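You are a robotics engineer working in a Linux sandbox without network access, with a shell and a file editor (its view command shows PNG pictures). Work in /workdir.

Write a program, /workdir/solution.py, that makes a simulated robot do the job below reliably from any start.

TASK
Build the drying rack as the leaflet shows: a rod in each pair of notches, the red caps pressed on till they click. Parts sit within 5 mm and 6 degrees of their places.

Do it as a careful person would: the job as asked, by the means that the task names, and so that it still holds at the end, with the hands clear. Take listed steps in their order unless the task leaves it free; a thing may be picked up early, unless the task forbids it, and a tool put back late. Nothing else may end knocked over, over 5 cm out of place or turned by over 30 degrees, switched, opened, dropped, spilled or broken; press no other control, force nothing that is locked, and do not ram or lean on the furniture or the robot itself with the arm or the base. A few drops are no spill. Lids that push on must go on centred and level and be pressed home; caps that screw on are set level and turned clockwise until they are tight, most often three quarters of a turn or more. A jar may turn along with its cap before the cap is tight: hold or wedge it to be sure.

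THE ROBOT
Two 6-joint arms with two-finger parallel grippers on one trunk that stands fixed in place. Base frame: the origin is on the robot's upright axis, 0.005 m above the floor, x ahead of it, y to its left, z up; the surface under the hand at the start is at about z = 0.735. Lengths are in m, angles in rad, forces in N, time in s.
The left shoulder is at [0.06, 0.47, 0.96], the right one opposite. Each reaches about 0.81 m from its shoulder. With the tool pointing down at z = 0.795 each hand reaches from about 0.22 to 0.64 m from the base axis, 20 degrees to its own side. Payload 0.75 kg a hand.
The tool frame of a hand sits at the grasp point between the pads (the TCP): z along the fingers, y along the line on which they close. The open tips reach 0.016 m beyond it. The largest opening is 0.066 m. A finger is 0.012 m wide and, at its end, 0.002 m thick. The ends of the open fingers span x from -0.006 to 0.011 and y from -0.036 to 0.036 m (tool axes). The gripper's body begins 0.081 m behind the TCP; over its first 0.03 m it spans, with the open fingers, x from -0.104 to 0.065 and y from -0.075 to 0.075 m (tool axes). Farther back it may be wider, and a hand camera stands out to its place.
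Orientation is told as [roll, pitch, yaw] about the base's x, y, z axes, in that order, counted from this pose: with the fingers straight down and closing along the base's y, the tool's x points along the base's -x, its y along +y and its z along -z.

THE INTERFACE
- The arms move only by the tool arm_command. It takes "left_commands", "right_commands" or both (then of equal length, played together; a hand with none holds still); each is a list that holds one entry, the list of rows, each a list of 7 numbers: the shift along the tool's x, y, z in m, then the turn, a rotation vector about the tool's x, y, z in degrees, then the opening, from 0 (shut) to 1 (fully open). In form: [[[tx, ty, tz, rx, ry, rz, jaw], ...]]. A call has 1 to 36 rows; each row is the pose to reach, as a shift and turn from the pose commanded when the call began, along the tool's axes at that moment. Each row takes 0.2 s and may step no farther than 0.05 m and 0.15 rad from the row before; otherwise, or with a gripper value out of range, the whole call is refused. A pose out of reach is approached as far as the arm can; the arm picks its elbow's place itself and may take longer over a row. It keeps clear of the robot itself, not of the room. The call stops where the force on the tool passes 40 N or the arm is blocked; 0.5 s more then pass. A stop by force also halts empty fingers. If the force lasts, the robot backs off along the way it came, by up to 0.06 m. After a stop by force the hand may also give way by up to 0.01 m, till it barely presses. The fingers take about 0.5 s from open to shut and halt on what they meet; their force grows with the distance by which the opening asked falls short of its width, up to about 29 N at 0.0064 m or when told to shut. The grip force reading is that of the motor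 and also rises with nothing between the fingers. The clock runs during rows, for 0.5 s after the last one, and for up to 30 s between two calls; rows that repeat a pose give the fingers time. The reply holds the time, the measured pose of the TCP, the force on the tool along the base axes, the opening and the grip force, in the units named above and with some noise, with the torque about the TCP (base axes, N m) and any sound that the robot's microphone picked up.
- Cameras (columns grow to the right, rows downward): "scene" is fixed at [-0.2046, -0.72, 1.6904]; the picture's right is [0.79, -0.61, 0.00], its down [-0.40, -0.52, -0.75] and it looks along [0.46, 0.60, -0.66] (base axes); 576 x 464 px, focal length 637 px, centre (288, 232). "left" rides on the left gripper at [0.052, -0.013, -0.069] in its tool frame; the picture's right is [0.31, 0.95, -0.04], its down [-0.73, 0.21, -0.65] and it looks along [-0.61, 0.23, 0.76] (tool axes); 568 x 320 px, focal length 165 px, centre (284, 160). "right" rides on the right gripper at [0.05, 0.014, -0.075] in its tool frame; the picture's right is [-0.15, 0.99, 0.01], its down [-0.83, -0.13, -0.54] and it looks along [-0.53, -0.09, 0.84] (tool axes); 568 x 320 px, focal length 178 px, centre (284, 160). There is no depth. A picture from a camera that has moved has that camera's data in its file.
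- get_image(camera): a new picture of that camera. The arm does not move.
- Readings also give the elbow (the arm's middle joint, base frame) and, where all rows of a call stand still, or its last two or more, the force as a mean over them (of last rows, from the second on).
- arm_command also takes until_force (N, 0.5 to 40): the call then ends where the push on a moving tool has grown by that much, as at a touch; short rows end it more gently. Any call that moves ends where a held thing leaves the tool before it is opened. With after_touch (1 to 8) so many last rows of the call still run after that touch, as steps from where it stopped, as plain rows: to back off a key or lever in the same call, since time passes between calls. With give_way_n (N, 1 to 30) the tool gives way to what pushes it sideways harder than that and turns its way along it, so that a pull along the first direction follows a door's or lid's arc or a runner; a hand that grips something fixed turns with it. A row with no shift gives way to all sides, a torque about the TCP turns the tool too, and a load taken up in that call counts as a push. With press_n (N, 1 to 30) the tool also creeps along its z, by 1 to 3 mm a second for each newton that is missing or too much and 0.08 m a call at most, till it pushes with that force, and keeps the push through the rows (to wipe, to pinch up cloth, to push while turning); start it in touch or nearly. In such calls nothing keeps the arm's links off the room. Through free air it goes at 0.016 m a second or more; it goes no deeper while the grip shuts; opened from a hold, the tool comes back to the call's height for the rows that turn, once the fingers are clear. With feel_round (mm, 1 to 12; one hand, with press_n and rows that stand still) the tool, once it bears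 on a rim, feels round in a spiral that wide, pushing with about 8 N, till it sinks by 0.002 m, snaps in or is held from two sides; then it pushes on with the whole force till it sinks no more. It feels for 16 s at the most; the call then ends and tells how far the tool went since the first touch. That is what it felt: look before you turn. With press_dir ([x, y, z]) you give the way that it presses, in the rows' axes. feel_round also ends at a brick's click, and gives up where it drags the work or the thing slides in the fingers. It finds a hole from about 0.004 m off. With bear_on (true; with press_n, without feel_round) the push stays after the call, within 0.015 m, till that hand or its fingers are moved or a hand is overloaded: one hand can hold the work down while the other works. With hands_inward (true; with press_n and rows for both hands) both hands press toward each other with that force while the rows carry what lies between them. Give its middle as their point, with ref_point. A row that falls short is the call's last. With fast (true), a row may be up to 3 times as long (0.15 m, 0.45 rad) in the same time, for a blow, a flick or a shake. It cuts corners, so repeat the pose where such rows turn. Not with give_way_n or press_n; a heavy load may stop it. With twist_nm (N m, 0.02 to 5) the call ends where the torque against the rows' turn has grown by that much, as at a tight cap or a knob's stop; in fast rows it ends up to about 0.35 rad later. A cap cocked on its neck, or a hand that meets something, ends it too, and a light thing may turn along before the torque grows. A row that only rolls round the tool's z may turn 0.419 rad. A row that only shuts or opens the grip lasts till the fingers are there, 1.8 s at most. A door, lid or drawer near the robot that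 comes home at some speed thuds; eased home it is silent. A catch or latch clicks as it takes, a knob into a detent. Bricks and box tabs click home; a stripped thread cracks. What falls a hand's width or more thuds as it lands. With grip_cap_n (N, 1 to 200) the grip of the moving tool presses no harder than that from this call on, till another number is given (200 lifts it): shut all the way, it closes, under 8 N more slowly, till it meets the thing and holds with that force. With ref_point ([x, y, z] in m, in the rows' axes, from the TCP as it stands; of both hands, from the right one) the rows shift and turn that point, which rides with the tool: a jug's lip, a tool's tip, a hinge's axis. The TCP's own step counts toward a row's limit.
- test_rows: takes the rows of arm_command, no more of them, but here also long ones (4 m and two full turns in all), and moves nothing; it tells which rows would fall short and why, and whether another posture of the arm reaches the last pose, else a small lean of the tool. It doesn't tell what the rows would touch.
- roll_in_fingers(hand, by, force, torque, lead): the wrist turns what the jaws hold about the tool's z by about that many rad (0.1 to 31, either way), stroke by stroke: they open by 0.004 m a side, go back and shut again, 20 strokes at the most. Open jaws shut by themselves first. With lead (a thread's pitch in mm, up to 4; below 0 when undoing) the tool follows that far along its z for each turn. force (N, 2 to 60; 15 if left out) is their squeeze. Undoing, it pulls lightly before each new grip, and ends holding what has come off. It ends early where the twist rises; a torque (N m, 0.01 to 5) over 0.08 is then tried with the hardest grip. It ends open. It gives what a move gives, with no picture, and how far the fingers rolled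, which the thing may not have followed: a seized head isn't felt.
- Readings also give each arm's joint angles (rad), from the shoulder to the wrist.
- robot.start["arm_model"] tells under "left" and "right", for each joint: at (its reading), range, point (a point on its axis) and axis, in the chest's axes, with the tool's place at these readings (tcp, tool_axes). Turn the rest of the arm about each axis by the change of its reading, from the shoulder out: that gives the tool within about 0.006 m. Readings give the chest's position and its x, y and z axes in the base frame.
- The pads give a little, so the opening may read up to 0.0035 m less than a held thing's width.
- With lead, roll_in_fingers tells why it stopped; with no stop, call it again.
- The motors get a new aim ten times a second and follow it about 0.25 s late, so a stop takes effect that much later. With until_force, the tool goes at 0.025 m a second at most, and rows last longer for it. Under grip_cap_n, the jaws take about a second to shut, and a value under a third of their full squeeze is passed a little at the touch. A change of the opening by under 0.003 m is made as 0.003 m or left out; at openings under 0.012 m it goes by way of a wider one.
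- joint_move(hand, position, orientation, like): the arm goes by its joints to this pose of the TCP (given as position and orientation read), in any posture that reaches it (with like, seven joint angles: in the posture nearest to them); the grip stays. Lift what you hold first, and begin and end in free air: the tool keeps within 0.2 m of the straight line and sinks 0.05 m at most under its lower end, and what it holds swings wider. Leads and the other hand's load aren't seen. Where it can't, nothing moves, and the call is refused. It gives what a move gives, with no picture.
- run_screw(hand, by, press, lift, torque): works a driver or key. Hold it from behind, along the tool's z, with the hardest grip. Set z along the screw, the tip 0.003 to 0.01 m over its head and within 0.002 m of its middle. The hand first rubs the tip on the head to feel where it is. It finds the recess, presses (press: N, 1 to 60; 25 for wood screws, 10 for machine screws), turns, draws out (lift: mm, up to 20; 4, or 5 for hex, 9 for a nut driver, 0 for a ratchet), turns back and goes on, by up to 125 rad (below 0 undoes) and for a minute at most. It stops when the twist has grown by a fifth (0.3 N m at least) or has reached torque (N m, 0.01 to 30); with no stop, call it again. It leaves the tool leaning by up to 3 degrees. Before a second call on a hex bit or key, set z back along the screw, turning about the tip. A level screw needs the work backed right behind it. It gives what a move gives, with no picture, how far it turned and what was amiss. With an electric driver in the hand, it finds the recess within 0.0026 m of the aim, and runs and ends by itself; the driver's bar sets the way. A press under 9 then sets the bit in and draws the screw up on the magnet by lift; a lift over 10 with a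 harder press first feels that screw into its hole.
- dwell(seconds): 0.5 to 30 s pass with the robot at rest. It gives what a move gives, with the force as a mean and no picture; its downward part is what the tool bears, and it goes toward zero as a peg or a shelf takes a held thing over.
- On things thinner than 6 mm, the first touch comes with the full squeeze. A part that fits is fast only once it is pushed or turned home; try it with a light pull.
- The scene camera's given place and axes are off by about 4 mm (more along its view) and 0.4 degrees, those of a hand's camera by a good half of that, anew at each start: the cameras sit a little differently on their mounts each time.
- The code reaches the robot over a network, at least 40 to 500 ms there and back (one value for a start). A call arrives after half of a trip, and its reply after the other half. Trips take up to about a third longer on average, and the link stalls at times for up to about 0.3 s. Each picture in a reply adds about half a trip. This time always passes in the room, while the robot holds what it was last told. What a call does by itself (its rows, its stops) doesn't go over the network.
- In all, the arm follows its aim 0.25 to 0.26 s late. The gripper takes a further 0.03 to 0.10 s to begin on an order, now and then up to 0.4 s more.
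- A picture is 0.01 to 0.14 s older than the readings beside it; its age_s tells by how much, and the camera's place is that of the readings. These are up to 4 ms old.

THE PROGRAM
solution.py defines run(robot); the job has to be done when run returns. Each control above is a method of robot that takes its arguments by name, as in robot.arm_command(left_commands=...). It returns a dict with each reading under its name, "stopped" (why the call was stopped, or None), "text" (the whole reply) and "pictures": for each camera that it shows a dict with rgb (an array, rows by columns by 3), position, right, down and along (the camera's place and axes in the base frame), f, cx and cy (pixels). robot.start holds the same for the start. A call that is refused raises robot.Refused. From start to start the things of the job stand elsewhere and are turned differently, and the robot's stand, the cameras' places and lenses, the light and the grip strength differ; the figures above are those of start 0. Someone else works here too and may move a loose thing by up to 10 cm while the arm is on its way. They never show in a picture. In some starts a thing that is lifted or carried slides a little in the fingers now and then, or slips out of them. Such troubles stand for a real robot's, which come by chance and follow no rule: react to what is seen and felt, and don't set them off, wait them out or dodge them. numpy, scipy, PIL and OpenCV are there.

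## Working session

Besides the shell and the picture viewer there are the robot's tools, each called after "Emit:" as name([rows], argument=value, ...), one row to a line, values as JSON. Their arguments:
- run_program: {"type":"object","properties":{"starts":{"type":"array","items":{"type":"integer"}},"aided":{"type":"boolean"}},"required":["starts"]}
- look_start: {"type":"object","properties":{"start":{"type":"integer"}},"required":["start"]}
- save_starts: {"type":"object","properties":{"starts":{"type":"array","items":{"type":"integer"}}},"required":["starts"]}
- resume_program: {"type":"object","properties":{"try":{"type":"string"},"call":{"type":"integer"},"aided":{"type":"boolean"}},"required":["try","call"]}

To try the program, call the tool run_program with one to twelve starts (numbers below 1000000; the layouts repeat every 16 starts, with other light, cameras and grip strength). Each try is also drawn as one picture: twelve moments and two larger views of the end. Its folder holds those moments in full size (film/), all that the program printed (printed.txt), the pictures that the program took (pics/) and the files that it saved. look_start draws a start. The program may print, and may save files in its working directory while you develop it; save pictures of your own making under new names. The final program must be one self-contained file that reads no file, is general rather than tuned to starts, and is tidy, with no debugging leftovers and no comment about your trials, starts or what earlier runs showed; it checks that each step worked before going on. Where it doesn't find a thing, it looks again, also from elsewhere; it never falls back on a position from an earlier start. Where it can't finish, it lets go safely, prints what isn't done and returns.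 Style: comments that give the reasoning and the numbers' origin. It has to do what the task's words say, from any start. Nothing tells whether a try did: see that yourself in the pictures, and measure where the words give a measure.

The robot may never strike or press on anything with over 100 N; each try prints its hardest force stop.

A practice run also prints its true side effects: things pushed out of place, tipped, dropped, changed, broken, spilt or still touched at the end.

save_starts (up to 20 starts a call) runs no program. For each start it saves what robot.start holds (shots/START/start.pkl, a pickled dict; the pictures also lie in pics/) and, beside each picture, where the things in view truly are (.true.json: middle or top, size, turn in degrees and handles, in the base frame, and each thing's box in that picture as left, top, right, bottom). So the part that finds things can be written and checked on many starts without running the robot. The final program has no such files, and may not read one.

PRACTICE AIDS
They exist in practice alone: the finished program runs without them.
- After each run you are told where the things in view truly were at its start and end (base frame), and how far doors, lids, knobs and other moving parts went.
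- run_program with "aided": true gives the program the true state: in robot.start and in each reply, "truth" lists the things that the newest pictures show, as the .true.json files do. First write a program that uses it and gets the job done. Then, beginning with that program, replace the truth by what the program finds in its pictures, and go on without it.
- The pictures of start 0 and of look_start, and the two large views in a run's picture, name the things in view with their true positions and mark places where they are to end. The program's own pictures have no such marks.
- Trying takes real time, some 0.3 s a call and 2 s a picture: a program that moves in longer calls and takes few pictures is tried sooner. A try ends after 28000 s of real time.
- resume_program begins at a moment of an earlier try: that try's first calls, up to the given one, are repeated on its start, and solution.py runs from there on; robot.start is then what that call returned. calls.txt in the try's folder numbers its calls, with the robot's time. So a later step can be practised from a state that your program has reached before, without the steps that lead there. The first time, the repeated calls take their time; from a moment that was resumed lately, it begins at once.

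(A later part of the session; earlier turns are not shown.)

```bash
cd /workdir && cat src/f_motion.py src/g_looking.py
```

```text
# ---------------------------------------------------------------- moving

class Setback(Exception):
    """A step didn't work out. The job takes stock and tries again."""


class Room:
    """What one arm has to keep clear of, as things stand."""

    FAR = 0.04  # gaps wider than this aren't told apart

    def __init__(self, belief, hand, but=(), other_arm=True):
        self.belief, self.hand = belief, hand
        self.load = [belief.balls(thing, thing.local) for thing in belief.on(hand) if thing not in but]
        balls = [belief.balls(thing) for thing in belief.known() if thing.parent != hand and thing not in but]
        if other_arm:
            balls += [belief.arm_balls(OTHER[hand], q) for q in (None, *belief.bound_for[OTHER[hand]])]
        self.balls = np.concatenate([np.zeros((0, 4)), *balls])
        self.solids = TRUNK
        if belief.base.parent:
            self.solids = np.concatenate([TRUNK, belief.solids([belief.base])[:1], belief.leaflet])

    def gaps(self, q, opening=None, load=None):
        """The least gap to anything, for each of some postures."""
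        links = [shifted(T, self.belief[self.hand, "stand"]) for T in forward(self.hand, np.atleast_2d(q))]
        opening = self.belief.opening[self.hand] if opening is None else opening
        gaps = np.full(len(links[0]), self.FAR)
        for limb in self.belief.limbs[self.hand]:
            T = limb.frame(links, opening)
            margin = 0 if limb.finger else 0.004 if limb.link == 2 else 0.012
            i, j = np.nonzero(norm(apply(T, [limb.middle]) - self.balls[:, :3]) < limb.radius + self.FAR)
            local = np.einsum("ni,nij->nj", self.balls[j, :3] - T[i, :3, 3], T[i, :3, :3])
            np.minimum.at(gaps, i, outside(limb.solid[None], local) - self.balls[j, 3] - margin)
            skin = apply(T, limb.skin)
            floor = self.belief.table + (0 if limb.finger else 0.014)  # only fingers go below the trays' rims
            gaps = np.minimum(gaps, np.minimum(outside(self.solids, skin), skin[..., 2] - floor).min(1) - margin)
        for balls in self.load if load is None else load:
            centres = apply(links[2], balls[:, :3])
            free = np.minimum(outside(self.solids, centres), centres[..., 2] - self.belief.table)
            if len(self.balls):
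                distance, nearest = cKDTree(self.balls[:, :3]).query(centres)
                free = np.minimum(free, distance - self.balls[nearest, 3])
            gaps = np.minimum(gaps, (free - balls[:, 3]).min(1))
        return gaps

    def route(self, start, goal):
        """Postures to go through, straight in the joints, 25 mm clear of all but what is near at either end."""
        hand, ends = self.hand, np.array([start, goal])
        end_gaps, end_tools = self.gaps(ends), forward(hand, ends)[2]

        def clear(q):
            away = norm(forward(hand, q)[2][:, None, :3, 3] - end_tools[:, :3, 3])
            return self.gaps(q) > np.minimum((end_gaps - 0.3 * abs(end_gaps) - 0.002 + 0.1 * away).min(1), margin)

        def free(a, b):
            length = sweep(hand, a, b)
            return all(clear(np.linspace(a, b, int(length / spacing) + 3)).all() for spacing in (0.08, 0.012))

        # A tree of chance moves, mostly up and back along the fingers, grows from each end until the two meet.
        trees = [[start]], [[goal]]
        for turn, margin in enumerate(np.linspace(0.025, 0.01, 300)):
            tree, other = trees[turn % 2], trees[1 - turn % 2]
            near = min(other, key=lambda way: norm(way[-1] - tree[-1][-1]) * DICE.uniform(1, 1.5))
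            if free(tree[-1][-1], near[-1]):
                way, short = (tree[-1] + near[::-1])[::-1 if turn % 2 else 1], [0]
                while short[-1] < len(way) - 1:
                    short.append(next(i for i in range(len(way) - 1, 0, -1)
                                      if i == short[-1] + 1 or free(way[short[-1]], way[i])))
                return [way[i] for i in short]
            way = tree[DICE.integers(len(tree))]
            T = forward(hand, way[-1])[2]
            size, up, back = DICE.random((3, 24, 1))
            q = inverse(hand, shifted(T, 0.2 * size * (up * EZ - back * T[:3, 2] + 0.4 * DICE.normal(size=(24, 3)))))
            q += size * DICE.random((24, 1)) ** 2 * (near[-1] - q + 0.5 * DICE.normal(size=(24, 6)))
            q = q[in_range(q, 0.3) & in_workspace(forward(hand, q)[2]) & clear(q)]
            tree += itertools.islice((way + [via] for via in q[:4] if free(way[-1], via)), 1)
        raise Setback("no free way for the %s arm" % hand)


def in_workspace(tools):
    """Over the table and the robot's own plate: what stands elsewhere in the room isn't known."""
    return (abs(tools[..., 1, 3]) < 0.75) & (tools[..., 0, 3] > 0.1)


def sweep(hand, a, b):
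    """About how far the gripper, or the end of a part in it, travels between two postures."""
    tools = forward(hand, np.linspace(a, b, 5))[2]
    return norm(np.diff(apply(tools, [0.12 * EX, -0.12 * EX, -WRIST * EZ]), axis=0)).max(1).sum()


class Arms:
    """Sends the commands, and makes up for the joints' sag and friction from the readings."""

    FULL_OPENING = 0.066
    # For each joint, from commanded against read angles: how far it droops for a metre of lever, how far it
    # trails its command, by how much it wobbles while the arm moves, and its N m for each rad that it gives.
    DROOP = np.array([0, 2.0, 1.3, 3.0, 1.4, 0]) * DEG
    FRICTION = np.array([0.08, 0.8, 0.35, 0.18, 0.15, 0.1]) * DEG
    WOBBLE = np.array([0.06, 0.1, 0.15, 0.17, 0.17, 0.17]) * DEG
    STIFFNESS = np.array([1000, 250, 250, 70, 120, 10])

    def __init__(self, robot, belief):
        self.robot, self.belief = robot, belief
        self.take_in(robot.start)
        self.aim = {hand: self.read_pose(hand) for hand in HANDS}
        self.jaws = dict(belief.opening)
        self.trim = {hand: np.zeros((2, 6)) for hand in HANDS}  # learnt on the spot: more droop, more friction
        self.astray = set(HANDS)  # hands whose commanded pose isn't known exactly
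        self.clicks = 0

    def read_pose(self, hand):
        R = Rotation.from_euler("xyz", self.reply[hand + "_orientation"]).as_matrix()
        return pose(self.reply[hand + "_position"], R @ np.diag([-1.0, 1, -1]))

    def take_in(self, reply):
        self.reply = reply
        for hand in HANDS:
            self.belief.read(hand, inverse(hand, self.read_pose(hand)))
            self.belief.opening[hand] = reply[hand + "_opening"]

    def send(self, hand, poses, **options):
        """One call. Raises a Setback if it ended early."""
        steps = inv(self.aim[hand]) @ poses
        jaw = min(1, self.jaws[hand] / self.FULL_OPENING)
        rows = np.c_[steps[:, :3, 3], rotvec(steps[:, :3, :3]) / DEG, np.full(len(steps), jaw)].round(6)
        self.take_in(self.robot.arm_command(**{hand + "_commands": [rows.tolist()]}, **options))
        self.aim[hand] = poses[-1]
        self.clicks += any(sound in self.reply["text"].partition("heard")[2] for sound in ("click", "snap"))
        if self.reply["stopped"] or "out of reach" in self.reply["text"]:
            self.aim[hand] = self.read_pose(hand)
            self.astray.add(hand)
            raise Setback("the %s arm stopped: %s" % (hand, self.reply["stopped"] or "out of reach"))

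    def anchor(self, hand):
        """Rows count from the commanded pose, which isn't told. A joint move to where the hand is makes it known."""
        position, orientation = (list(self.reply[hand + key]) for key in ("_position", "_orientation"))
        aim = self.read_pose(hand)
        try:
            self.take_in(self.robot.joint_move(hand=hand, position=position, orientation=orientation,
                                               like=list(self.reply[hand + "_joint angles"])))
        except self.robot.Refused:
            return
        self.aim[hand] = aim
        self.astray.discard(hand)

    def play(self, hand, legs, speed=1.0):
        """Runs through legs of commanded postures, easing in and out of each, within the rows' limits."""
        poses = []
        for q in legs:
            tools = forward(hand, q)[2]
            turn = norm(rotvec(tools[1:, :3, :3] @ tools[:-1, :3, :3].swapaxes(1, 2)))
            rows = np.max([norm(np.diff(tools[:, :3, 3], axis=0)) / 0.046, turn / 0.14,
                           abs(np.diff(q, axis=0)).max(1) / 0.2], axis=0) / speed
            clock = np.r_[0, np.cumsum(rows + 1e-9)]
            n = int(clock[-1] + min(clock[-1], 1) + 1)
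            shares = np.where(np.arange(n) % max(n - 1, 1), 1, 0.5)
            ticks = np.cumsum(shares) / shares.sum() * clock[-1]
            poses += list(forward(hand, np.stack([np.interp(ticks, clock, joint) for joint in q.T], -1))[2])
        while poses:
            # A rotation vector is ambiguous from half a turn on.
            turn = norm(rotvec((inv(self.aim[hand]) @ poses[:36])[:, :3, :3]))
            n = np.argmax(np.r_[turn, 4] > 2.95)
            self.send(hand, np.array(poses[:n]))
            poses = poses[n:]

    def way(self, change):
        """Which way each joint has to be urged. One that is within its wobble of the goal is left to stick."""
        return np.sign(change) * np.minimum(1, (change / self.WOBBLE) ** 2)

    def command(self, hand, q, way, push=0.0):
        """The angles to ask for, so that the joints come to q and the tool bears straight down with push N."""
        droop, friction = self.trim[hand]
        lead = (self.DROOP - push / self.STIFFNESS) * jacobian(hand, q)[2] + droop + (self.FRICTION + friction) * way
        return (q + lead).clip(JOINT_LOW, JOINT_HIGH)

    def travel(self, hand, T):
        """Goes through free air to a tool pose, to within a few mm."""
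        belief = self.belief
        goal = belief.reading_for(hand, T)
        route = Room(belief, hand).route(belief.posture(hand), goal + belief.sag(hand, goal))
        if hand in self.astray:
            self.anchor(hand)
        self.trim[hand] *= 0.4
        commands = [inverse(hand, self.aim[hand])]
        commands += [self.command(hand, b - belief.sag(hand, b), self.way(b - a)) for a, b in zip(route, route[1:])]
        self.play(hand, [np.linspace(a, b, 60) for a, b in zip(commands, commands[1:])], 0.8 if belief.on(hand) else 1)

    def step(self, hand, T, push=None):
        """A short, straight move. In free air, that is with no push given, it learns from how it lands."""
        belief, here = self.belief, self.belief.where(hand)
        whole = gap(here, T)
        n = int(max(norm(whole[:3]) / 0.015, norm(whole[3:]) / 0.06)) + 1
        q = np.array([belief.reading[hand]] + [belief.reading_for(hand, advanced(here, whole * (i + 1) / n))
                                               for i in range(n)])
        ways = self.way(np.diff(q, axis=0) * n)
        # A longer move first takes up the friction, or the joints would set off one after the other.
        rows = [(q[0], 0.8 * ways[0])] * (n > 1) + list(zip(q[1:], ways))
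        poses = [self.aim[hand]]
        for angles, way in rows:
            stride = gap(poses[-1], forward(hand, self.command(hand, angles, way, push or 0))[2])
            parts = int(max(norm(stride[:3]) / 0.03, norm(stride[3:]) / 0.1)) + 1
            poses += [advanced(poses[-1], stride * (i + 1) / parts) for i in range(parts)]
        self.send(hand, np.array(poses[1:37]))
        if push is None:
            miss = (q[-1] - belief.reading[hand]).clip(-DEG, DEG)
            lesson = 0.85 * miss - 0.5 * miss.clip(-2 * self.WOBBLE, 2 * self.WOBBLE)
            self.trim[hand] = (self.trim[hand] + [0.75 * lesson, 0.25 * lesson * ways[-1]]).clip(-1.5 * DEG, 1.5 * DEG)

    def off(self, hand, T, points=((0, 0, 0),)):
        """How far some points of the tool's frame are from where the pose T has them. Height counts less."""
        return norm((apply(T, points) - apply(self.belief.where(hand), points)) * (1, 1, 0.35)).max()

    def settle(self, hand, T, within, points=((0, 0, 0),), tries=6):
        for _ in range(tries):
            if self.off(hand, T, points) > within:
                self.step(hand, T)

    def ease(self, hand):
        """Asks for no more than the pose that the arm has, so that it doesn't spring when it comes free."""
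        self.step(hand, self.belief.where(hand), 0)

    def grip(self, hand, opening):
        if opening != self.jaws[hand]:
            self.jaws[hand] = opening
            self.send(hand, self.aim[hand][None])


# ---------------------------------------------------------------- looking

class Eyes:
    """Takes the pictures, and brings the cameras to where they see well."""

    TRUSTED = 0.45  # a fit with less support is taken to have missed

    def __init__(self, robot, belief, arms):
        self.robot, self.belief, self.arms = robot, belief, arms
        self.last = {camera: View(camera, robot.get_image(camera=camera)["pictures"][camera])
                     for camera in (*HANDS, "scene")}
        belief.mount["scene"] = self.last["scene"].given
        for hand in HANDS:
            belief.mount[hand] = inv(arms.read_pose(hand)) @ self.last[hand].given
            belief.limbs[hand] = limbs(belief.mount[hand][:3, 3])

    def snap(self, camera):
        view = self.last[camera] = View(camera, self.robot.get_image(camera=camera)["pictures"][camera])
        self.recall(view)
        return view

    def recall(self, view):
        """A hand camera's place tells where its arm read to be."""
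        if view.camera in HANDS:
            self.belief.read(view.camera, inverse(view.camera, view.given @ inv(self.belief.mount[view.camera])))

    def study(self, view, things):
        """Fits the things one by one, so that each narrows the search for the next. Gives those in sight."""
        belief, fits = self.belief, {}
        for thing in things:
            fit = Fitter(belief, view, thing).run()
            if not fit or fit.length < 20:
                continue
            if fit.support < 0.6 and fit.share > 0.35:
                P = belief.P.copy()
                belief.unsettle(thing, 3)
                moved = Fitter(belief, view, thing).run()
                if moved and moved.share > 0.35 and moved.support > max(0.58, fit.support + 0.15):
                    fit = moved
                else:
                    belief.P = P
            fits[thing] = fit
            if fit.support > self.TRUSTED:
                belief.learn(*fit.update)
        return fits

    def look(self, camera, things):
        """Those of the things that a new picture shows about where they were believed to be."""
        if not any(Fitter(self.belief, self.last[camera], thing).choose_visible() for thing in things):
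            return set()
        return {thing for thing, fit in self.study(self.snap(camera), things).items() if fit.support > self.TRUSTED}

    def vantage(self, hand, points, things, near=0.14, bonus=None):
        """Takes the free hand to where its camera sees most of the points. False if there is no such place."""
        belief, n = self.belief, 6000
        mount = belief.mount[hand]
        sight = unit(np.c_[DICE.normal(size=(n, 2)), -0.25 - abs(DICE.normal(size=n))])
        distance = near + 0.3 * DICE.random(n) ** 2
        eyes = points.mean(0) - sight * distance[:, None]
        # In the tool's axes the clear part of the picture lies ahead of and between the fingertips.
        clear = np.c_[DICE.uniform(-0.6, -0.05, n), DICE.uniform(-0.3, 0.3, n), np.ones(n)]
        R = axes_along(sight, DICE.normal(size=(n, 3))) @ axes_along(clear, EX).swapaxes(1, 2)
        tools = pose(eyes - R @ mount[:3, 3], R)
        q = inverse(hand, tools)
        keep = in_range(q) & in_workspace(tools) & (tools[:, 2, 3] > belief.table + 0.07)
        tools, q, eyes, sight, distance = (a[keep] for a in (tools, q, eyes, sight, distance))
        local = apply(inv(tools), points)
        fingers = np.array([placed(limb.solid, limb.frame([pose()] * 3, Arms.FULL_OPENING), 1, 2 * MM)
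                            for limb in belief.limbs[hand] if limb.finger])
        framed = (self.last[hand].shows(apply(inv(mount), local), 14)
                  & ~hidden(fingers, mount[:3, 3], local.reshape(-1, 3)).reshape(local.shape[:2]))
        ease = -1.5 * distance - 0.04 * abs(q - belief.posture(hand)).max(1) - 0.05 * strain(q)
        ease += bonus(q, sight) if bonus else 0
        room, rated = Room(belief, hand), []
        plate = belief.solids(thing for thing in belief.known() if thing is belief.base)[:1]
        order = np.argsort(-framed.mean(1) - ease)[:500]
        for i in order[room.gaps(q[order], Arms.FULL_OPENING) > 0.03][:30]:
            # Wooden parts show best against the base or, seen from the side, against the room.
            plain = hidden(plate, eyes[i], 8 * points - 7 * eyes[i]) | (unit(points - eyes[i])[:, 2] > -0.4)
            shown = framed[i] & ~hidden(belief.screens(hand, things, q[i]), eyes[i], points)
            share = np.mean(shown * (0.8 + 0.2 * plain))
            rated += [(share + ease[i], i)] if share > 0.2 else []
        for _, i in sorted(rated, reverse=True)[:3]:
            try:
                self.arms.travel(hand, tools[i])
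                self.arms.grip(hand, Arms.FULL_OPENING)
                return True
            except Setback:
                continue
        return False

    def stand_aside(self, hand):
        """Takes an arm back, out of the other one's way and out of the scene camera's view of the table."""
        belief = self.belief
        table = np.mgrid[0.22:0.72:12j, -0.58:0.58:24j, 0.76:0.76:1j].reshape(3, -1).T
        q = np.array([(pan, lift, bend, 0, np.pi - lift - bend, belief.posture(hand)[5].clip(-2.5, 2.5))
                      for pan in np.linspace(-1.5, 1.5, 13)
                      for lift, bend in ((-0.9, 2.5), (-0.4, 2.05), (0, 1.7), (0.5, 1.1))])
        tools = shifted(forward(hand, q)[2], belief[hand, "stand"])
        cost = [hidden(np.concatenate(belief.arm_solids(hand, 3 * MM, posture)), belief.mount["scene"][:3, 3],
                       table).mean() for posture in q] + 0.006 * norm(q - belief.posture(hand))
        cost += (Room(belief, hand).gaps(q) < 0.035) | (abs(abs(tools[:, 1, 3]) - 0.58) > 0.24)
        if norm(q[cost.argmin()] - belief.posture(hand)) > 0.1:
            self.arms.travel(hand, tools[cost.argmin()])

    def overview(self):
        for hand in sorted(HANDS, key=lambda hand: len(self.belief.on(hand)) + 1.5 * DICE.random()):
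            self.stand_aside(hand)
        return self.snap("scene")

    def close_view(self, points, things=(), slant=0.0):
        """A picture of some points from about above, by the nearer free hand. None if neither gets there."""
        wish = unit(slant * np.r_[unit(DICE.normal(size=2)), 0] - EZ)
        for hand in sorted(HANDS, key=lambda hand: norm(points.mean(0) - SHOULDER[hand])):
            if not self.belief.on(hand):
                self.stand_aside(OTHER[hand])
                if self.vantage(hand, points, things, 0.15, lambda q, sight: 0.7 * sight @ wish):
                    return self.snap(hand)
        return None

    def confirm(self, thing):
        """Whether any of up to three close pictures shows a thing about where it is believed to be."""
        self.belief.unsettle(thing)
        for _ in range(3):
            view = self.close_view(self.belief.landmarks(thing), [thing], 0.8)
            fit = view and self.study(view, dict.fromkeys([self.belief.base, thing])).get(thing)
            if fit and fit.support > 0.5 and (fit.weakest > 0.25 or thing.parent != "table"):
                return True
        return False

    def seek(self, kind, thorough):
        """Finds missing parts. The scene camera only gives hints, since wood grain and tray rims mislead it."""
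        belief = self.belief
        if not belief.missing(kind):
            return
        sample = belief.missing(kind)[0]
        spots = [belief.landmarks(sample, fit.pose) for fit in sightings(belief, self.last["scene"], sample)]
        if thorough:
            patch = np.c_[0.09 * circle(8), np.zeros(8)] + np.r_[DICE.uniform(-0.05, 0.05, 2), belief.table + 0.03]
            spots[4:4] = [patch + (x, y, 0) for y in (0.1, -0.1, -0.3, -0.5, 0.3, 0.5) for x in (0.33, 0.55)]
        views = 18 if thorough else KIT[kind] + 1
        for points in spots:
            core = np.c_[points, np.full(len(points), 0.003)][5:7]
            if not views or not belief.missing(kind):
                break
            if len(points) > 8 and any(apart(core, belief.balls(other)) < 0 for other in belief.known()):
                continue
            views -= 1
            view = self.close_view(points, slant=0.3)
            if view:
                self.study(view, [thing for thing in belief.known() if norm(belief.middle(thing) - points[5]) < 0.25])
                for _ in range(3):
                    if not find(belief, view, kind, 0.6, 0.85 if kind == "post" else 0.5):
                        break

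    def find_base(self):
        belief = self.belief
        belief.base.parent = None
        found = find(belief, self.overview(), "base", 0.5, 0.4)
        for y in (0, 0.25, -0.25):
            view = None if found else self.close_view(np.c_[0.15 * circle(8) + (0.48, y), np.full(8, 0.9)])
            found = found or (view and find(belief, view, "base", 0.5, 0.4))
        if not found:
            raise Setback("the base isn't to be seen")
        if not len(belief.leaflet):
            # The leaflet stands behind the base, roughly square to it, and leans back; this slab is in front of it.
            B = belief.where(belief.base)
            facing = pose(B[:3, 3], rot(0.6 * wrap(heading(B[:3, 1]), np.pi) * EZ))
            slab = box((0, -0.22, 0.06), (0.1, 0.22, 0.4))
            belief.leaflet = placed(slab[None], facing @ pose(0.17 * EX, rot(35 * DEG * EY)))

    def calibrate(self):
        """Each camera looks at the base out of very different postures, which tells the arm's errors apart."""
        belief, base = self.belief, self.belief.base
        belief.x, belief.P = np.zeros(len(belief.x)), np.diag(belief.prior ** 2)
        self.find_base()
        views = [self.last["scene"]]
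        points = apply(belief.where(base), base.shape.edges[::40, :3])
        for hand in HANDS:
            postures = [belief.posture(hand)]

            def novelty(q, _):
                return 0.4 * norm((q[:, None] - postures) * (1, 1, 1, 1, 1.5, 0.6)).min(1).clip(0, 1.5)

            for _ in range(6):
                if self.vantage(hand, points, [base], 0.2, novelty):
                    postures.append(belief.posture(hand))
                    views.append(self.snap(hand))
                    self.study(views[-1], [base])
            self.stand_aside(hand)
        views.append(self.snap("scene"))
        first, last = (Fitter(belief, view, base).run() for view in (views[0], views[-1]))
        if first and last and abs(first.support - last.support) > 0.15:
            raise Setback("the base was moved meanwhile")
        # The first fits were reckoned about poses that were degrees off, so all are gone through once more.
        now, agreed = dict(belief.reading), []
        belief.P = np.diag(belief.prior ** 2)
        belief.unsettle(base, 4)
        for view in views:
            self.recall(view)
            agreed += [view.camera for fit in self.study(view, [base]).values() if fit.support > self.TRUSTED]
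        for hand in HANDS:
            belief.read(hand, now[hand])
        if min(agreed.count(hand) for hand in HANDS) < 4:
            raise Setback("the pictures of the base don't agree")
```

```bash
cd /workdir && cat src/i_plan.py src/j_hands.py
```

```text
# ---------------------------------------------------------------- choosing grips

PAD = np.array([1.5, 0, 9.5]) * MM  # where on the pads a part is held: the tips then reach 6.5 mm past its middle
STANDOFF = 0.055                    # where a hand waits and looks, back along its fingers
TIPS = np.array([(x, y, 16) for x in (-4, 7) for y in (-1000, 1000)]) * MM  # y in half openings
# The gripper as a few balls (x, y, z, radius), to tell quickly whether two of them fit on one part.
GRIPPER = np.array([(1, 0, 6, 20), (0, 0, -20, 34), (0, 0, -55, 47), (0, 50, -94, 38), (0, -50, -94, 38),
                    (0, 0, -140, 58), (0, 0, -200, 60), (-80, 0, -115, 45), (48, 0, -77, 36)]) * MM


class Grips:
    """The ways to hold one kind of part, as poses of the tool in the part's frame, and the part's symmetries."""

    def __init__(self, belief, kind):
        shape = SHAPES[kind]
        across, down = rot(-90 * DEG * EY), rot(np.pi * EX)
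        self.twins = pose(R=turns(EZ, np.arange(24) * np.pi / 12 if shape.is_round else [0, np.pi]))
        leans = range(-45, 46, 15)
        # The spots along posts and rods lie between the cradles that carry them in the trays.
        if kind == "post":
            spots = [((0, 0, s), across, range(-42, 43, 7)) for s in (54, 62, 112, 126)]
        elif kind == "rod":
            spots = [((0, 0, s), across, leans) for s in (0, 32, 64)]
            self.twins = np.r_[self.twins, self.twins @ pose(R=down)]
        elif kind == "cap":
            spots = [((0, 0, 10 + min(lean / 25, 2)), down, [lean]) for lean in range(0, 90, 8)]
        else:  # from above, from the side and from below; the teeth are as high as the bar is wide
            spots = [((x, 0, 10.5), down, leans) for x in (0, 36, 76)]
            spots += [((x, 0, 11), rot(90 * DEG * EX), leans) for x in (-36, 0, 36)]
            spots += [((x, 0, 8), np.eye(3), (-30, 0, 30)) for x in (0, 76)]
        grips = [(pose(np.array(spot) * MM * belief.scale, R @ rot(lean * DEG * EY) @ rot(facing * EZ))
                  @ pose(-PAD - shallow * MM * EZ), 0.3 * np.sin(lean * DEG) ** 2 + 0.5 * shallow)
                 for spot, R, angles in spots for lean in angles for facing in (0, np.pi)
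                 for shallow in ((0, 3.2) if kind in ("post", "rod") and not lean else (0,))]  # off the bare table
        self.width = shape.width * belief.scale
        self.opening = self.width + (0.013 if shape.is_round else 0.009)
        balls, edges = shape.balls * belief.scale, shape.edges[:, :3] * belief.scale
        grips = [(H, cost) for H, cost in grips if all(self.roomy(belief.limbs[hand], H, balls, edges) for hand in HANDS)]
        self.holds = np.array([H for H, _ in grips])
        lever = norm(apply(self.holds, [PAD])[:, 0] - balls[:, :3].mean(0))
        self.effort = np.array([cost for _, cost in grips]) + 5 * lever
        self.passing = np.array([self.shared(H).min(1) for H in self.holds])

    def roomy(self, arm, hold, balls, edges):
        """Whether only the pads touch a part that is held so."""
        links, edges = [hold] * 3, edges[abs(apply(inv(hold), edges)[:, 1]) > self.width / 2 + MM]
        for limb in (limb for limb in arm if limb.link == 2):
            body = placed(limb.solid[None], limb.frame(links, self.width - 0.008))
            gaps = outside(body, edges) - 0.002 if limb.finger else outside(body, balls[:, :3]) - balls[:, 3] - 0.007
            if np.any(gaps < 0):
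                return False
        return True

    def shared(self, hold):
        """The cost of taking a part over from that hold, by each hold and twin. Hands best come from opposite sides."""
        others = inv(hold) @ self.twins @ self.holds[:, None]
        balls = apply(others, GRIPPER[:, :3])
        gaps = (norm(balls[..., None, :] - GRIPPER[:, :3]) - GRIPPER[:, 3] - GRIPPER[:, 3:]).min((-1, -2))
        return np.where(gaps > 0.01, 2 + 0.4 * others[..., 2, 2] + np.exp(-gaps / 0.015), np.inf)


def way_out(belief, part):
    """Shifts that lift a part clear. One whose end lies under the robot's plate is first drawn out lengthwise."""
    balls = belief.balls(part)
    under = 0.215 - balls[:, 0].min()  # the plate reaches to 0.19 m
    along = unit((balls[balls[:, 0].argmax(), :3] - balls[balls[:, 0].argmin(), :3]) * (1, 1, 0) + 1e-4 * EX)
    if under < 0:
        return [0.025 * EZ, 0.06 * EZ]
    out = under * (along / along[0] if along[0] > 0.6 else EX)
    return [0.017 * EZ, out + 0.017 * EZ, out + 0.06 * EZ]


def rate(belief, grips, hand, part, T, shifts, holds=None):
    """The cost of each hold and twin on a part at T: the hand comes and goes along its fingers, or with the shifts."""
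    spare = 1.0 if holds is None else 0.5  # a hold that is already taken isn't given up for a hair's breadth
    tools = T @ grips.twins @ (grips.holds if holds is None else holds)[:, None]
    stations = [tools @ pose(-back * EZ) for back in (0, 0.02, STANDOFF)] + [shifted(tools, by) for by in shifts]
    q = inverse(hand, shifted(np.array(stations), -belief[hand, "stand"]))
    read = q - belief[hand, "zero"]
    balls = belief.balls(part, T)
    tips = apply(tools, TIPS * (1, grips.opening / 2 + 0.002, 1))[..., 2].min(-1)
    floor = min((balls[:, 2] - balls[:, 3]).min(), belief.table + 0.005)  # a tray's floor is 5 mm thick, its rim 13 high
    ok = in_range(read, spare).all(0) & (abs(q - q[0]).max((0, -1)) < 0.9) & (tips > floor + 1.5 * MM * spare)
    gaps, room = np.full(ok.shape, Room.FAR), Room(belief, hand, [part], other_arm=False)
    for postures in q:
        if ok.any():
            gaps[ok] = np.minimum(gaps[ok], room.gaps(postures[ok], grips.opening))
            ok &= gaps > (3 * spare - 2.5) * MM
    low = (belief.table + 0.014 - tips).clip(0, 0.01)
    return np.where(ok, 0.4 * strain(read).max(0) + 1.5 * np.exp(-gaps.clip(0) / 0.004) + 30 * low, np.inf)


def best(costs):
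    return np.unravel_index(np.argmin(costs), costs.shape)


class Plan:
    """The cheapest way to bring a part to a seat: which hand holds it how, and whether it has to change hands."""

    def __init__(self, belief, grips, part, seat):
        self.belief, self.grips, self.part, self.seat = belief, grips, part, seat
        # After a setback chance has a say, so that the same thing isn't tried again and again.
        effort = grips.effort + min(1.5, 0.4 * seat.setbacks) * DICE.random(len(grips.holds))
        direct = {hand: effort + self.placing(hand).min(1) for hand in HANDS}
        self.to_go = direct
        for _ in range(3):
            self.to_go = {hand: np.minimum(direct[hand], effort + (grips.passing + self.to_go[OTHER[hand]]).min(1))
                          for hand in HANDS}

    def placing(self, hand, holds=None):
        """A hold is the better, the nearer its camera is to where the part goes in, and if it sees that place."""
        belief, seat = self.belief, self.seat
        T = seat.pose(belief, seat.rest)
        lifts = np.linspace(0, seat.hover - seat.rest, int(seat.hover / 0.04) + 2)[1:, None] * EZ
        tools = T @ (self.grips.holds if holds is None else holds)
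        rays = apply(inv(tools), seat.points(belief, -0.01)) - belief.mount[hand][:3, 3]
        # The picture is clear from its upper edge to the fingertips.
        blind = np.all((rays[..., 0] > 0.15 * rays[..., 2]) | (rays[..., 0] < -0.5 * rays[..., 2]), 1)
        sight = (0.012 * norm(rays).max(1) + 0.001 * blind * (len(seat.mates) == 1)) / seat.leeway
        return rate(belief, self.grips, hand, self.part, T, lifts, holds) + sight[:, None]

    def picking(self, T=None):
        """Cost, hand and hold for taking the part up from where it lies, or from T."""
        belief, grips, choices = self.belief, self.grips, []
        shifts = way_out(belief, self.part) if T is None else [0.06 * EZ]
        for hand in HANDS:
            costs = rate(belief, grips, hand, self.part, belief.where(self.part) if T is None else T, shifts)
            costs += self.to_go[hand][:, None] + min(0.6, 0.2 * self.seat.setbacks) * DICE.random(costs.shape)
            i, j = best(costs)
            choices.append((costs[i, j], hand, grips.twins[j] @ grips.holds[i]))
        return min(choices, key=lambda choice: choice[0])

    def setting(self):
        """Cost and the part's orientation for setting it in with the hold that it is in."""
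        costs = self.placing(self.part.parent, inv(self.part.local)[None])[0]
        return costs.min(), (self.seat.pose(self.belief) @ self.grips.twins[costs.argmin()])[:3, :3]

    def pressing(self):
        """The hand and its pose on a cap that set the lowest edge of the shut fingertips on the top, steep if it can be."""
        belief, grips, choices = self.belief, self.grips, []
        R = grips.holds[:, :3, :3]
        edge = TIPS.mean(0) - 5.5 * MM * (6 * R[:, 2, :1]).clip(-1, 1) * EX
        touches = pose(CAP_HEIGHT * MM * belief.scale * EZ, R) @ pose(-edge)
        for hand in HANDS:
            costs = rate(belief, grips, hand, self.part, self.seat.pose(belief), [self.seat.hover * EZ], touches)
            costs += 2 * R[:, 2, :1] ** 2 + 0.3 * self.seat.setbacks * DICE.random(costs.shape)
            i, j = best(costs)
            choices.append((costs[i, j], hand, grips.twins[j] @ touches[i]))
        cost, hand, touch = min(choices, key=lambda choice: choice[0])
        if cost == np.inf:
            raise Setback("no hand reaches the top of the cap")
        return hand, touch

    def passing(self):
        return self.grips.shared(inv(self.part.local)) + self.to_go[OTHER[self.part.parent]][:, None]

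    def meeting(self):
        """Where the giving hand holds the part out, and the taking hand's hold: low, over the middle of the table."""
        belief, part, n = self.belief, self.part, 2500
        giver, taker = part.parent, OTHER[part.parent]
        costs = self.passing()
        i, j = np.unravel_index(np.argsort(costs, None)[:80], costs.shape)
        holds = self.grips.twins[j] @ self.grips.holds[i]
        spots = DICE.uniform((0.3, -0.15, 0.08), (0.55, 0.15, 0.36), (n, 3)) + belief.table * EZ
        R = axes_along(unit(spots - SHOULDER[giver]) - 0.3 * EZ + 0.5 * DICE.normal(size=(n, 3)), DICE.normal(size=(n, 3)))
        offers = pose(spots - R @ belief.balls(part, part.local)[:, :3].mean(0), R)
        q = inverse(giver, shifted(offers, -belief[giver, "stand"]))
        keep = np.flatnonzero(in_range(q - belief[giver, "zero"]))[:700]
        keep = keep[Room(belief, giver, other_arm=False).gaps(q[keep]) > 0.035]
        tools = {giver: offers[keep, None], taker: offers[keep, None] @ part.local @ holds}
        total = costs[i, j] + (2 * norm(spots[keep] - belief.middle(belief.base))
                               + 0.06 * abs(q[keep] - belief.posture(giver)).max(1))[:, None]
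        for hand in HANDS:
            read = inverse(hand, np.array([tools[hand], tools[hand] @ pose(-STANDOFF * EZ)])) - belief[hand, "zero"]
            smooth = in_range(read).all(0) & (abs(read[0] - read[1]).max(-1) < 0.6)
            total = total + np.where(smooth, 0.5 * strain(read).max(0), np.inf)
        room = Room(belief, taker, [part], other_arm=False)
        fixed = room.balls
        for a, b in zip(*np.unravel_index(np.argsort(total, None)[:300], total.shape)):
            way = inverse(taker, np.array([tools[taker][a, b] @ pose(-back * EZ) for back in (0, STANDOFF)]))
            room.balls = fixed
            if total[a, b] < np.inf and room.gaps(way, Arms.FULL_OPENING).min() > 0.03:
                room.balls = belief.arm_balls(giver, q[keep[a]])
                if room.gaps(way, self.grips.opening).min() > 0.012:
                    return offers[keep[a]], holds[b]
        raise Setback("no room to pass the %s from hand to hand" % part.kind)


# ---------------------------------------------------------------- handling

class Hands:
    """Takes parts up, passes them over and sets them in, with a look before and after each move that matters."""

    NEAR = 0.023  # back from the grip by this much, the fingertips are just clear of a part

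    def __init__(self, belief, arms, eyes):
        self.belief, self.arms, self.eyes = belief, arms, eyes

    def holds(self, hand, part):
        """The pads give, so that the opening reads up to 3.5 mm less than the part is wide."""
        return -0.0055 < self.belief.opening[hand] - part.shape.width * self.belief.scale < 0.002

    def check_hold(self, hand, part):
        if not self.holds(hand, part):
            raise Setback("the %s isn't properly in the %s hand" % (part.kind, hand), part)

    def back_off(self, hand, opening):
        """Opens just enough, and leaves along the fingers."""
        self.arms.ease(hand)
        self.arms.grip(hand, opening)
        self.belief.loosen(hand)
        T = self.belief.where(hand)
        for back in (self.NEAR, STANDOFF):
            self.arms.step(hand, T @ pose(-back * EZ), 0)

    def take(self, hand, part, grips, hold):
        """Closes a hand on a part that lies somewhere or is held out by the other hand."""
        belief, arms = self.belief, self.arms

        def tool(back):
            return belief.where(part) @ hold @ pose(-back * EZ)

        wide = Room(belief, hand).gaps(inverse(hand, tool(STANDOFF)), Arms.FULL_OPENING)[0] > 0.012
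        arms.grip(hand, Arms.FULL_OPENING if wide else grips.opening)
        arms.travel(hand, tool(STANDOFF))
        belief.unsettle(part)
        for _ in range(2):
            if not self.eyes.look(hand, [part]):
                raise Setback("the %s isn't where it was seen" % part.kind, part)
            arms.grip(hand, grips.opening)
            arms.settle(hand, tool(self.NEAR), 1.3 * MM, [PAD], 4)
        try:
            arms.settle(hand, tool(0), MM, [PAD], 3)
            if arms.off(hand, tool(0), [PAD]) > 3 * MM:
                raise Setback("the fingers don't get round the %s" % part.kind)
            arms.grip(hand, 0)
            self.check_hold(hand, part)
        except Setback:
            arms.trim[hand] *= 0.3  # what was learnt against an obstacle is wrong
            self.back_off(hand, grips.opening)
            raise
        # Closing has centred the part and squared it between the pads.
        slip = gap(pose(PAD), inv(belief.where(hand)) @ tool(0) @ pose(PAD)) * (1, 0, 1, 0, 1, 0)
        T = belief.where(hand) @ advanced(pose(PAD), slip) @ pose(-PAD) @ inv(hold)
        belief.put(part, hand, T, spread((1.5, 0.8, 1.5), (0.6, 1.2, 0.6)), belief.where(hand))

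    def pick(self, hand, part, grips, hold):
        self.eyes.stand_aside(OTHER[hand])
        self.take(hand, part, grips, hold)
        T = self.belief.where(hand)
        for by in way_out(self.belief, part):
            self.arms.step(hand, shifted(T, by))
        self.check_hold(hand, part)

    def pass_over(self, part, grips, offer, hold):
        giver = part.parent
        self.eyes.stand_aside(OTHER[giver])
        self.arms.travel(giver, offer)
        self.check_hold(giver, part)
        self.belief.unsettle(part)
        for camera in ("scene", giver):
            self.eyes.look(camera, [part])
        self.take(OTHER[giver], part, grips, hold)
        self.back_off(giver, grips.opening + 0.008)

    def measure(self, part, seat, accuracy, cameras):
        """Looks, from more sides if need be, until it is known to within accuracy how a part stands to its seat."""
        belief, seen = self.belief, set()
        things = list(dict.fromkeys([belief.base, *seat.bearers, part]))
        for views_left in (3, 2, 1, 0):
            for camera in cameras:
                seen |= self.eyes.look(camera, things)
            lift = np.clip(seat.misfit(belief, part)[0].mean(), 0, seat.hover)
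            doubts = [(*np.linalg.eigh(belief.uncertainty(part, bearer, point)), point)
                      for bearer, point in zip(seat.bearers, seat.points(belief, min(lift, seat.ledges[0])))]
            variances, axes, worst = max(doubts, key=lambda doubt: doubt[0][2])
            unseen = [thing for thing in (part, *seat.bearers) if thing not in seen]
            if not views_left or not unseen and variances[2] < (accuracy * (1.6 - 0.2 * views_left)) ** 2:
                break
            hand = min((hand for hand in HANDS if not belief.on(hand)), key=lambda hand: norm(worst - SHOULDER[hand]))
            spots = np.r_[seat.points(belief, seat.ledges[0] if part.kind == "post" else min(lift, seat.ledges[0])),
                          [worst] * (len(doubts) - 1) or np.zeros((0, 3))]
            points = np.r_[(spots + np.linspace(-0.01, 0.03, 5)[:, None, None] * EZ).reshape(-1, 3),
                           belief.landmarks(part)[::3]]
            found = self.eyes.vantage(hand, points, things, 0.11, lambda q, sight: -0.3 * abs(sight @ axes[:, 2]))
            cameras = [hand] if found else []
        if unseen:
            raise Setback("the %s isn't where it should be" % unseen[0].kind, unseen[0])

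    def sink(self, hand, part, seat, tool):
        """Lowers a part in short steps until it goes no farther: gently on a ledge or at home, firmly in between."""
        belief, push = self.belief, 0.0
        height = seat.misfit(belief, part)[0].mean()
        for _ in range(45):
            most = seat.force if 2 * MM < height < seat.ledges[-1] - 3 * MM else min(seat.force, 3)
            stride = np.clip(abs(height - np.r_[seat.ledges, 0]).min() - 2 * MM, 3 * MM, 14 * MM)
            self.arms.step(hand, tool(height - stride), min(push, most))
            self.check_hold(hand, part)
            height, before = seat.misfit(belief, part)[0].mean(), height
            if height < (seat.rest or -5 * MM):
                break
            if before - height > 1.5 * MM:
                push *= 0.6 if height > 0.012 else 1
            elif push >= most:
                break
            else:
                push = 1.7 * push + 1.5

    def fit(self, part, grips, seat, like):
        """Carries a held part to its seat, lines it up by the pictures, pushes it home and lets go."""
        belief, arms, hand = self.belief, self.arms, part.parent
        miss = np.zeros(3)

        def tool(lift):
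            return shifted(seat.pose(belief, lift, like), miss) @ inv(part.local)

        def line_up(lift):
            mouths = apply(inv(tool(lift)), seat.points(belief, lift))
            arms.settle(hand, tool(lift), 0.4 * seat.leeway, mouths)

        self.eyes.stand_aside(OTHER[hand])
        arms.travel(hand, tool(seat.hover))
        belief.bound_for[hand] = inverse(hand, np.array([tool(seat.hover / 2), tool(0), tool(0) @ pose(-STANDOFF * EZ)]))
        for thing in {part, belief.base, *seat.bearers}:
            belief.unsettle(thing)
        self.measure(part, seat, 0.35 * seat.leeway, ("scene", hand))
        lift = seat.ledges[0] + 0.005
        for attempt in range(6):
            line_up(lift)
            belief.unsettle(part, 0.3)
            self.measure(part, seat, 0.3 * seat.leeway, HANDS)
            line_up(lift)
            self.sink(hand, part, seat, tool)
            arms.ease(hand)
            for thing in {part, belief.base, *seat.bearers}:
                belief.unsettle(thing, 0.4)
            self.measure(part, seat, 1.5 * MM, HANDS)
            heights, aside, _ = seat.misfit(belief, part)
            if heights.max() < seat.rest + 2.5 * MM and aside < 3 * MM:
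                break
            # What the pictures get wrong they get wrong again, so each new try is aimed a little differently.
            miss = np.r_[DICE.normal(size=2), 0] * 0.3 * MM * attempt
            lift = min([ledge for ledge in seat.ledges if ledge > heights.max() - 0.006], default=seat.ledges[0]) + 0.005
            arms.step(hand, shifted(belief.where(hand), (lift - heights.min()) * EZ), 0)
        else:
            raise Setback("the %s doesn't go in" % part.kind)
        T = belief.where(part)
        self.back_off(hand, grips.opening)
        # Let go of, it settles; which way round it lies makes no difference from here on.
        slide = (T[:3, 3] - seat.pose(belief)[:3, 3]) * (0.5, 0.5, 0)
        belief.put(part, belief.base, shifted(seat.pose(belief, 0.3 * seat.rest), slide), spread(0.8, 0.3))
        seat.part, belief.bound_for[hand] = part, []

    def press(self, part, seat, hand, touch):
        """Presses a cap with the shut fingertips, harder and harder until it clicks. The pads would slip on it."""
        belief, arms = self.belief, self.arms

        def tool(height):
            return pose(np.r_[belief.middle(part)[:2], height]) @ touch

        def level():
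            return belief.where(hand)[2, 3] - touch[2, 3]

        self.eyes.stand_aside(OTHER[hand])
        arms.travel(hand, tool(seat.pose(belief, seat.hover)[2, 3]))
        for _ in range(2):
            if part not in self.eyes.look(hand, [belief.base, part]):
                raise Setback("the cap isn't on its post", part)
            arms.grip(hand, 0)
            arms.settle(hand, tool(belief.where(part)[2, 3] + 0.006), 1.5 * MM, [TIPS.mean(0)], 3)
        clicks = arms.clicks
        for push in (0, 1, 2, 4, 8, 13, 18, 22, 25, 27, 29):  # the task tells of 5 to 25 N; the arm stops at 40
            arms.step(hand, tool(level() - 2.5 * MM), push)
            if arms.clicks > clicks or norm(arms.reply[hand + "_wrist_force"]) > 35 \
                    or level() < seat.pose(belief)[2, 3] - 0.005:
                break
        arms.ease(hand)
        arms.step(hand, tool(level() + 0.035), 0)
        arms.grip(hand, Arms.FULL_OPENING)
        belief.doubt(part, spread((0.5, 0.5, 1.5), 0.5))
```

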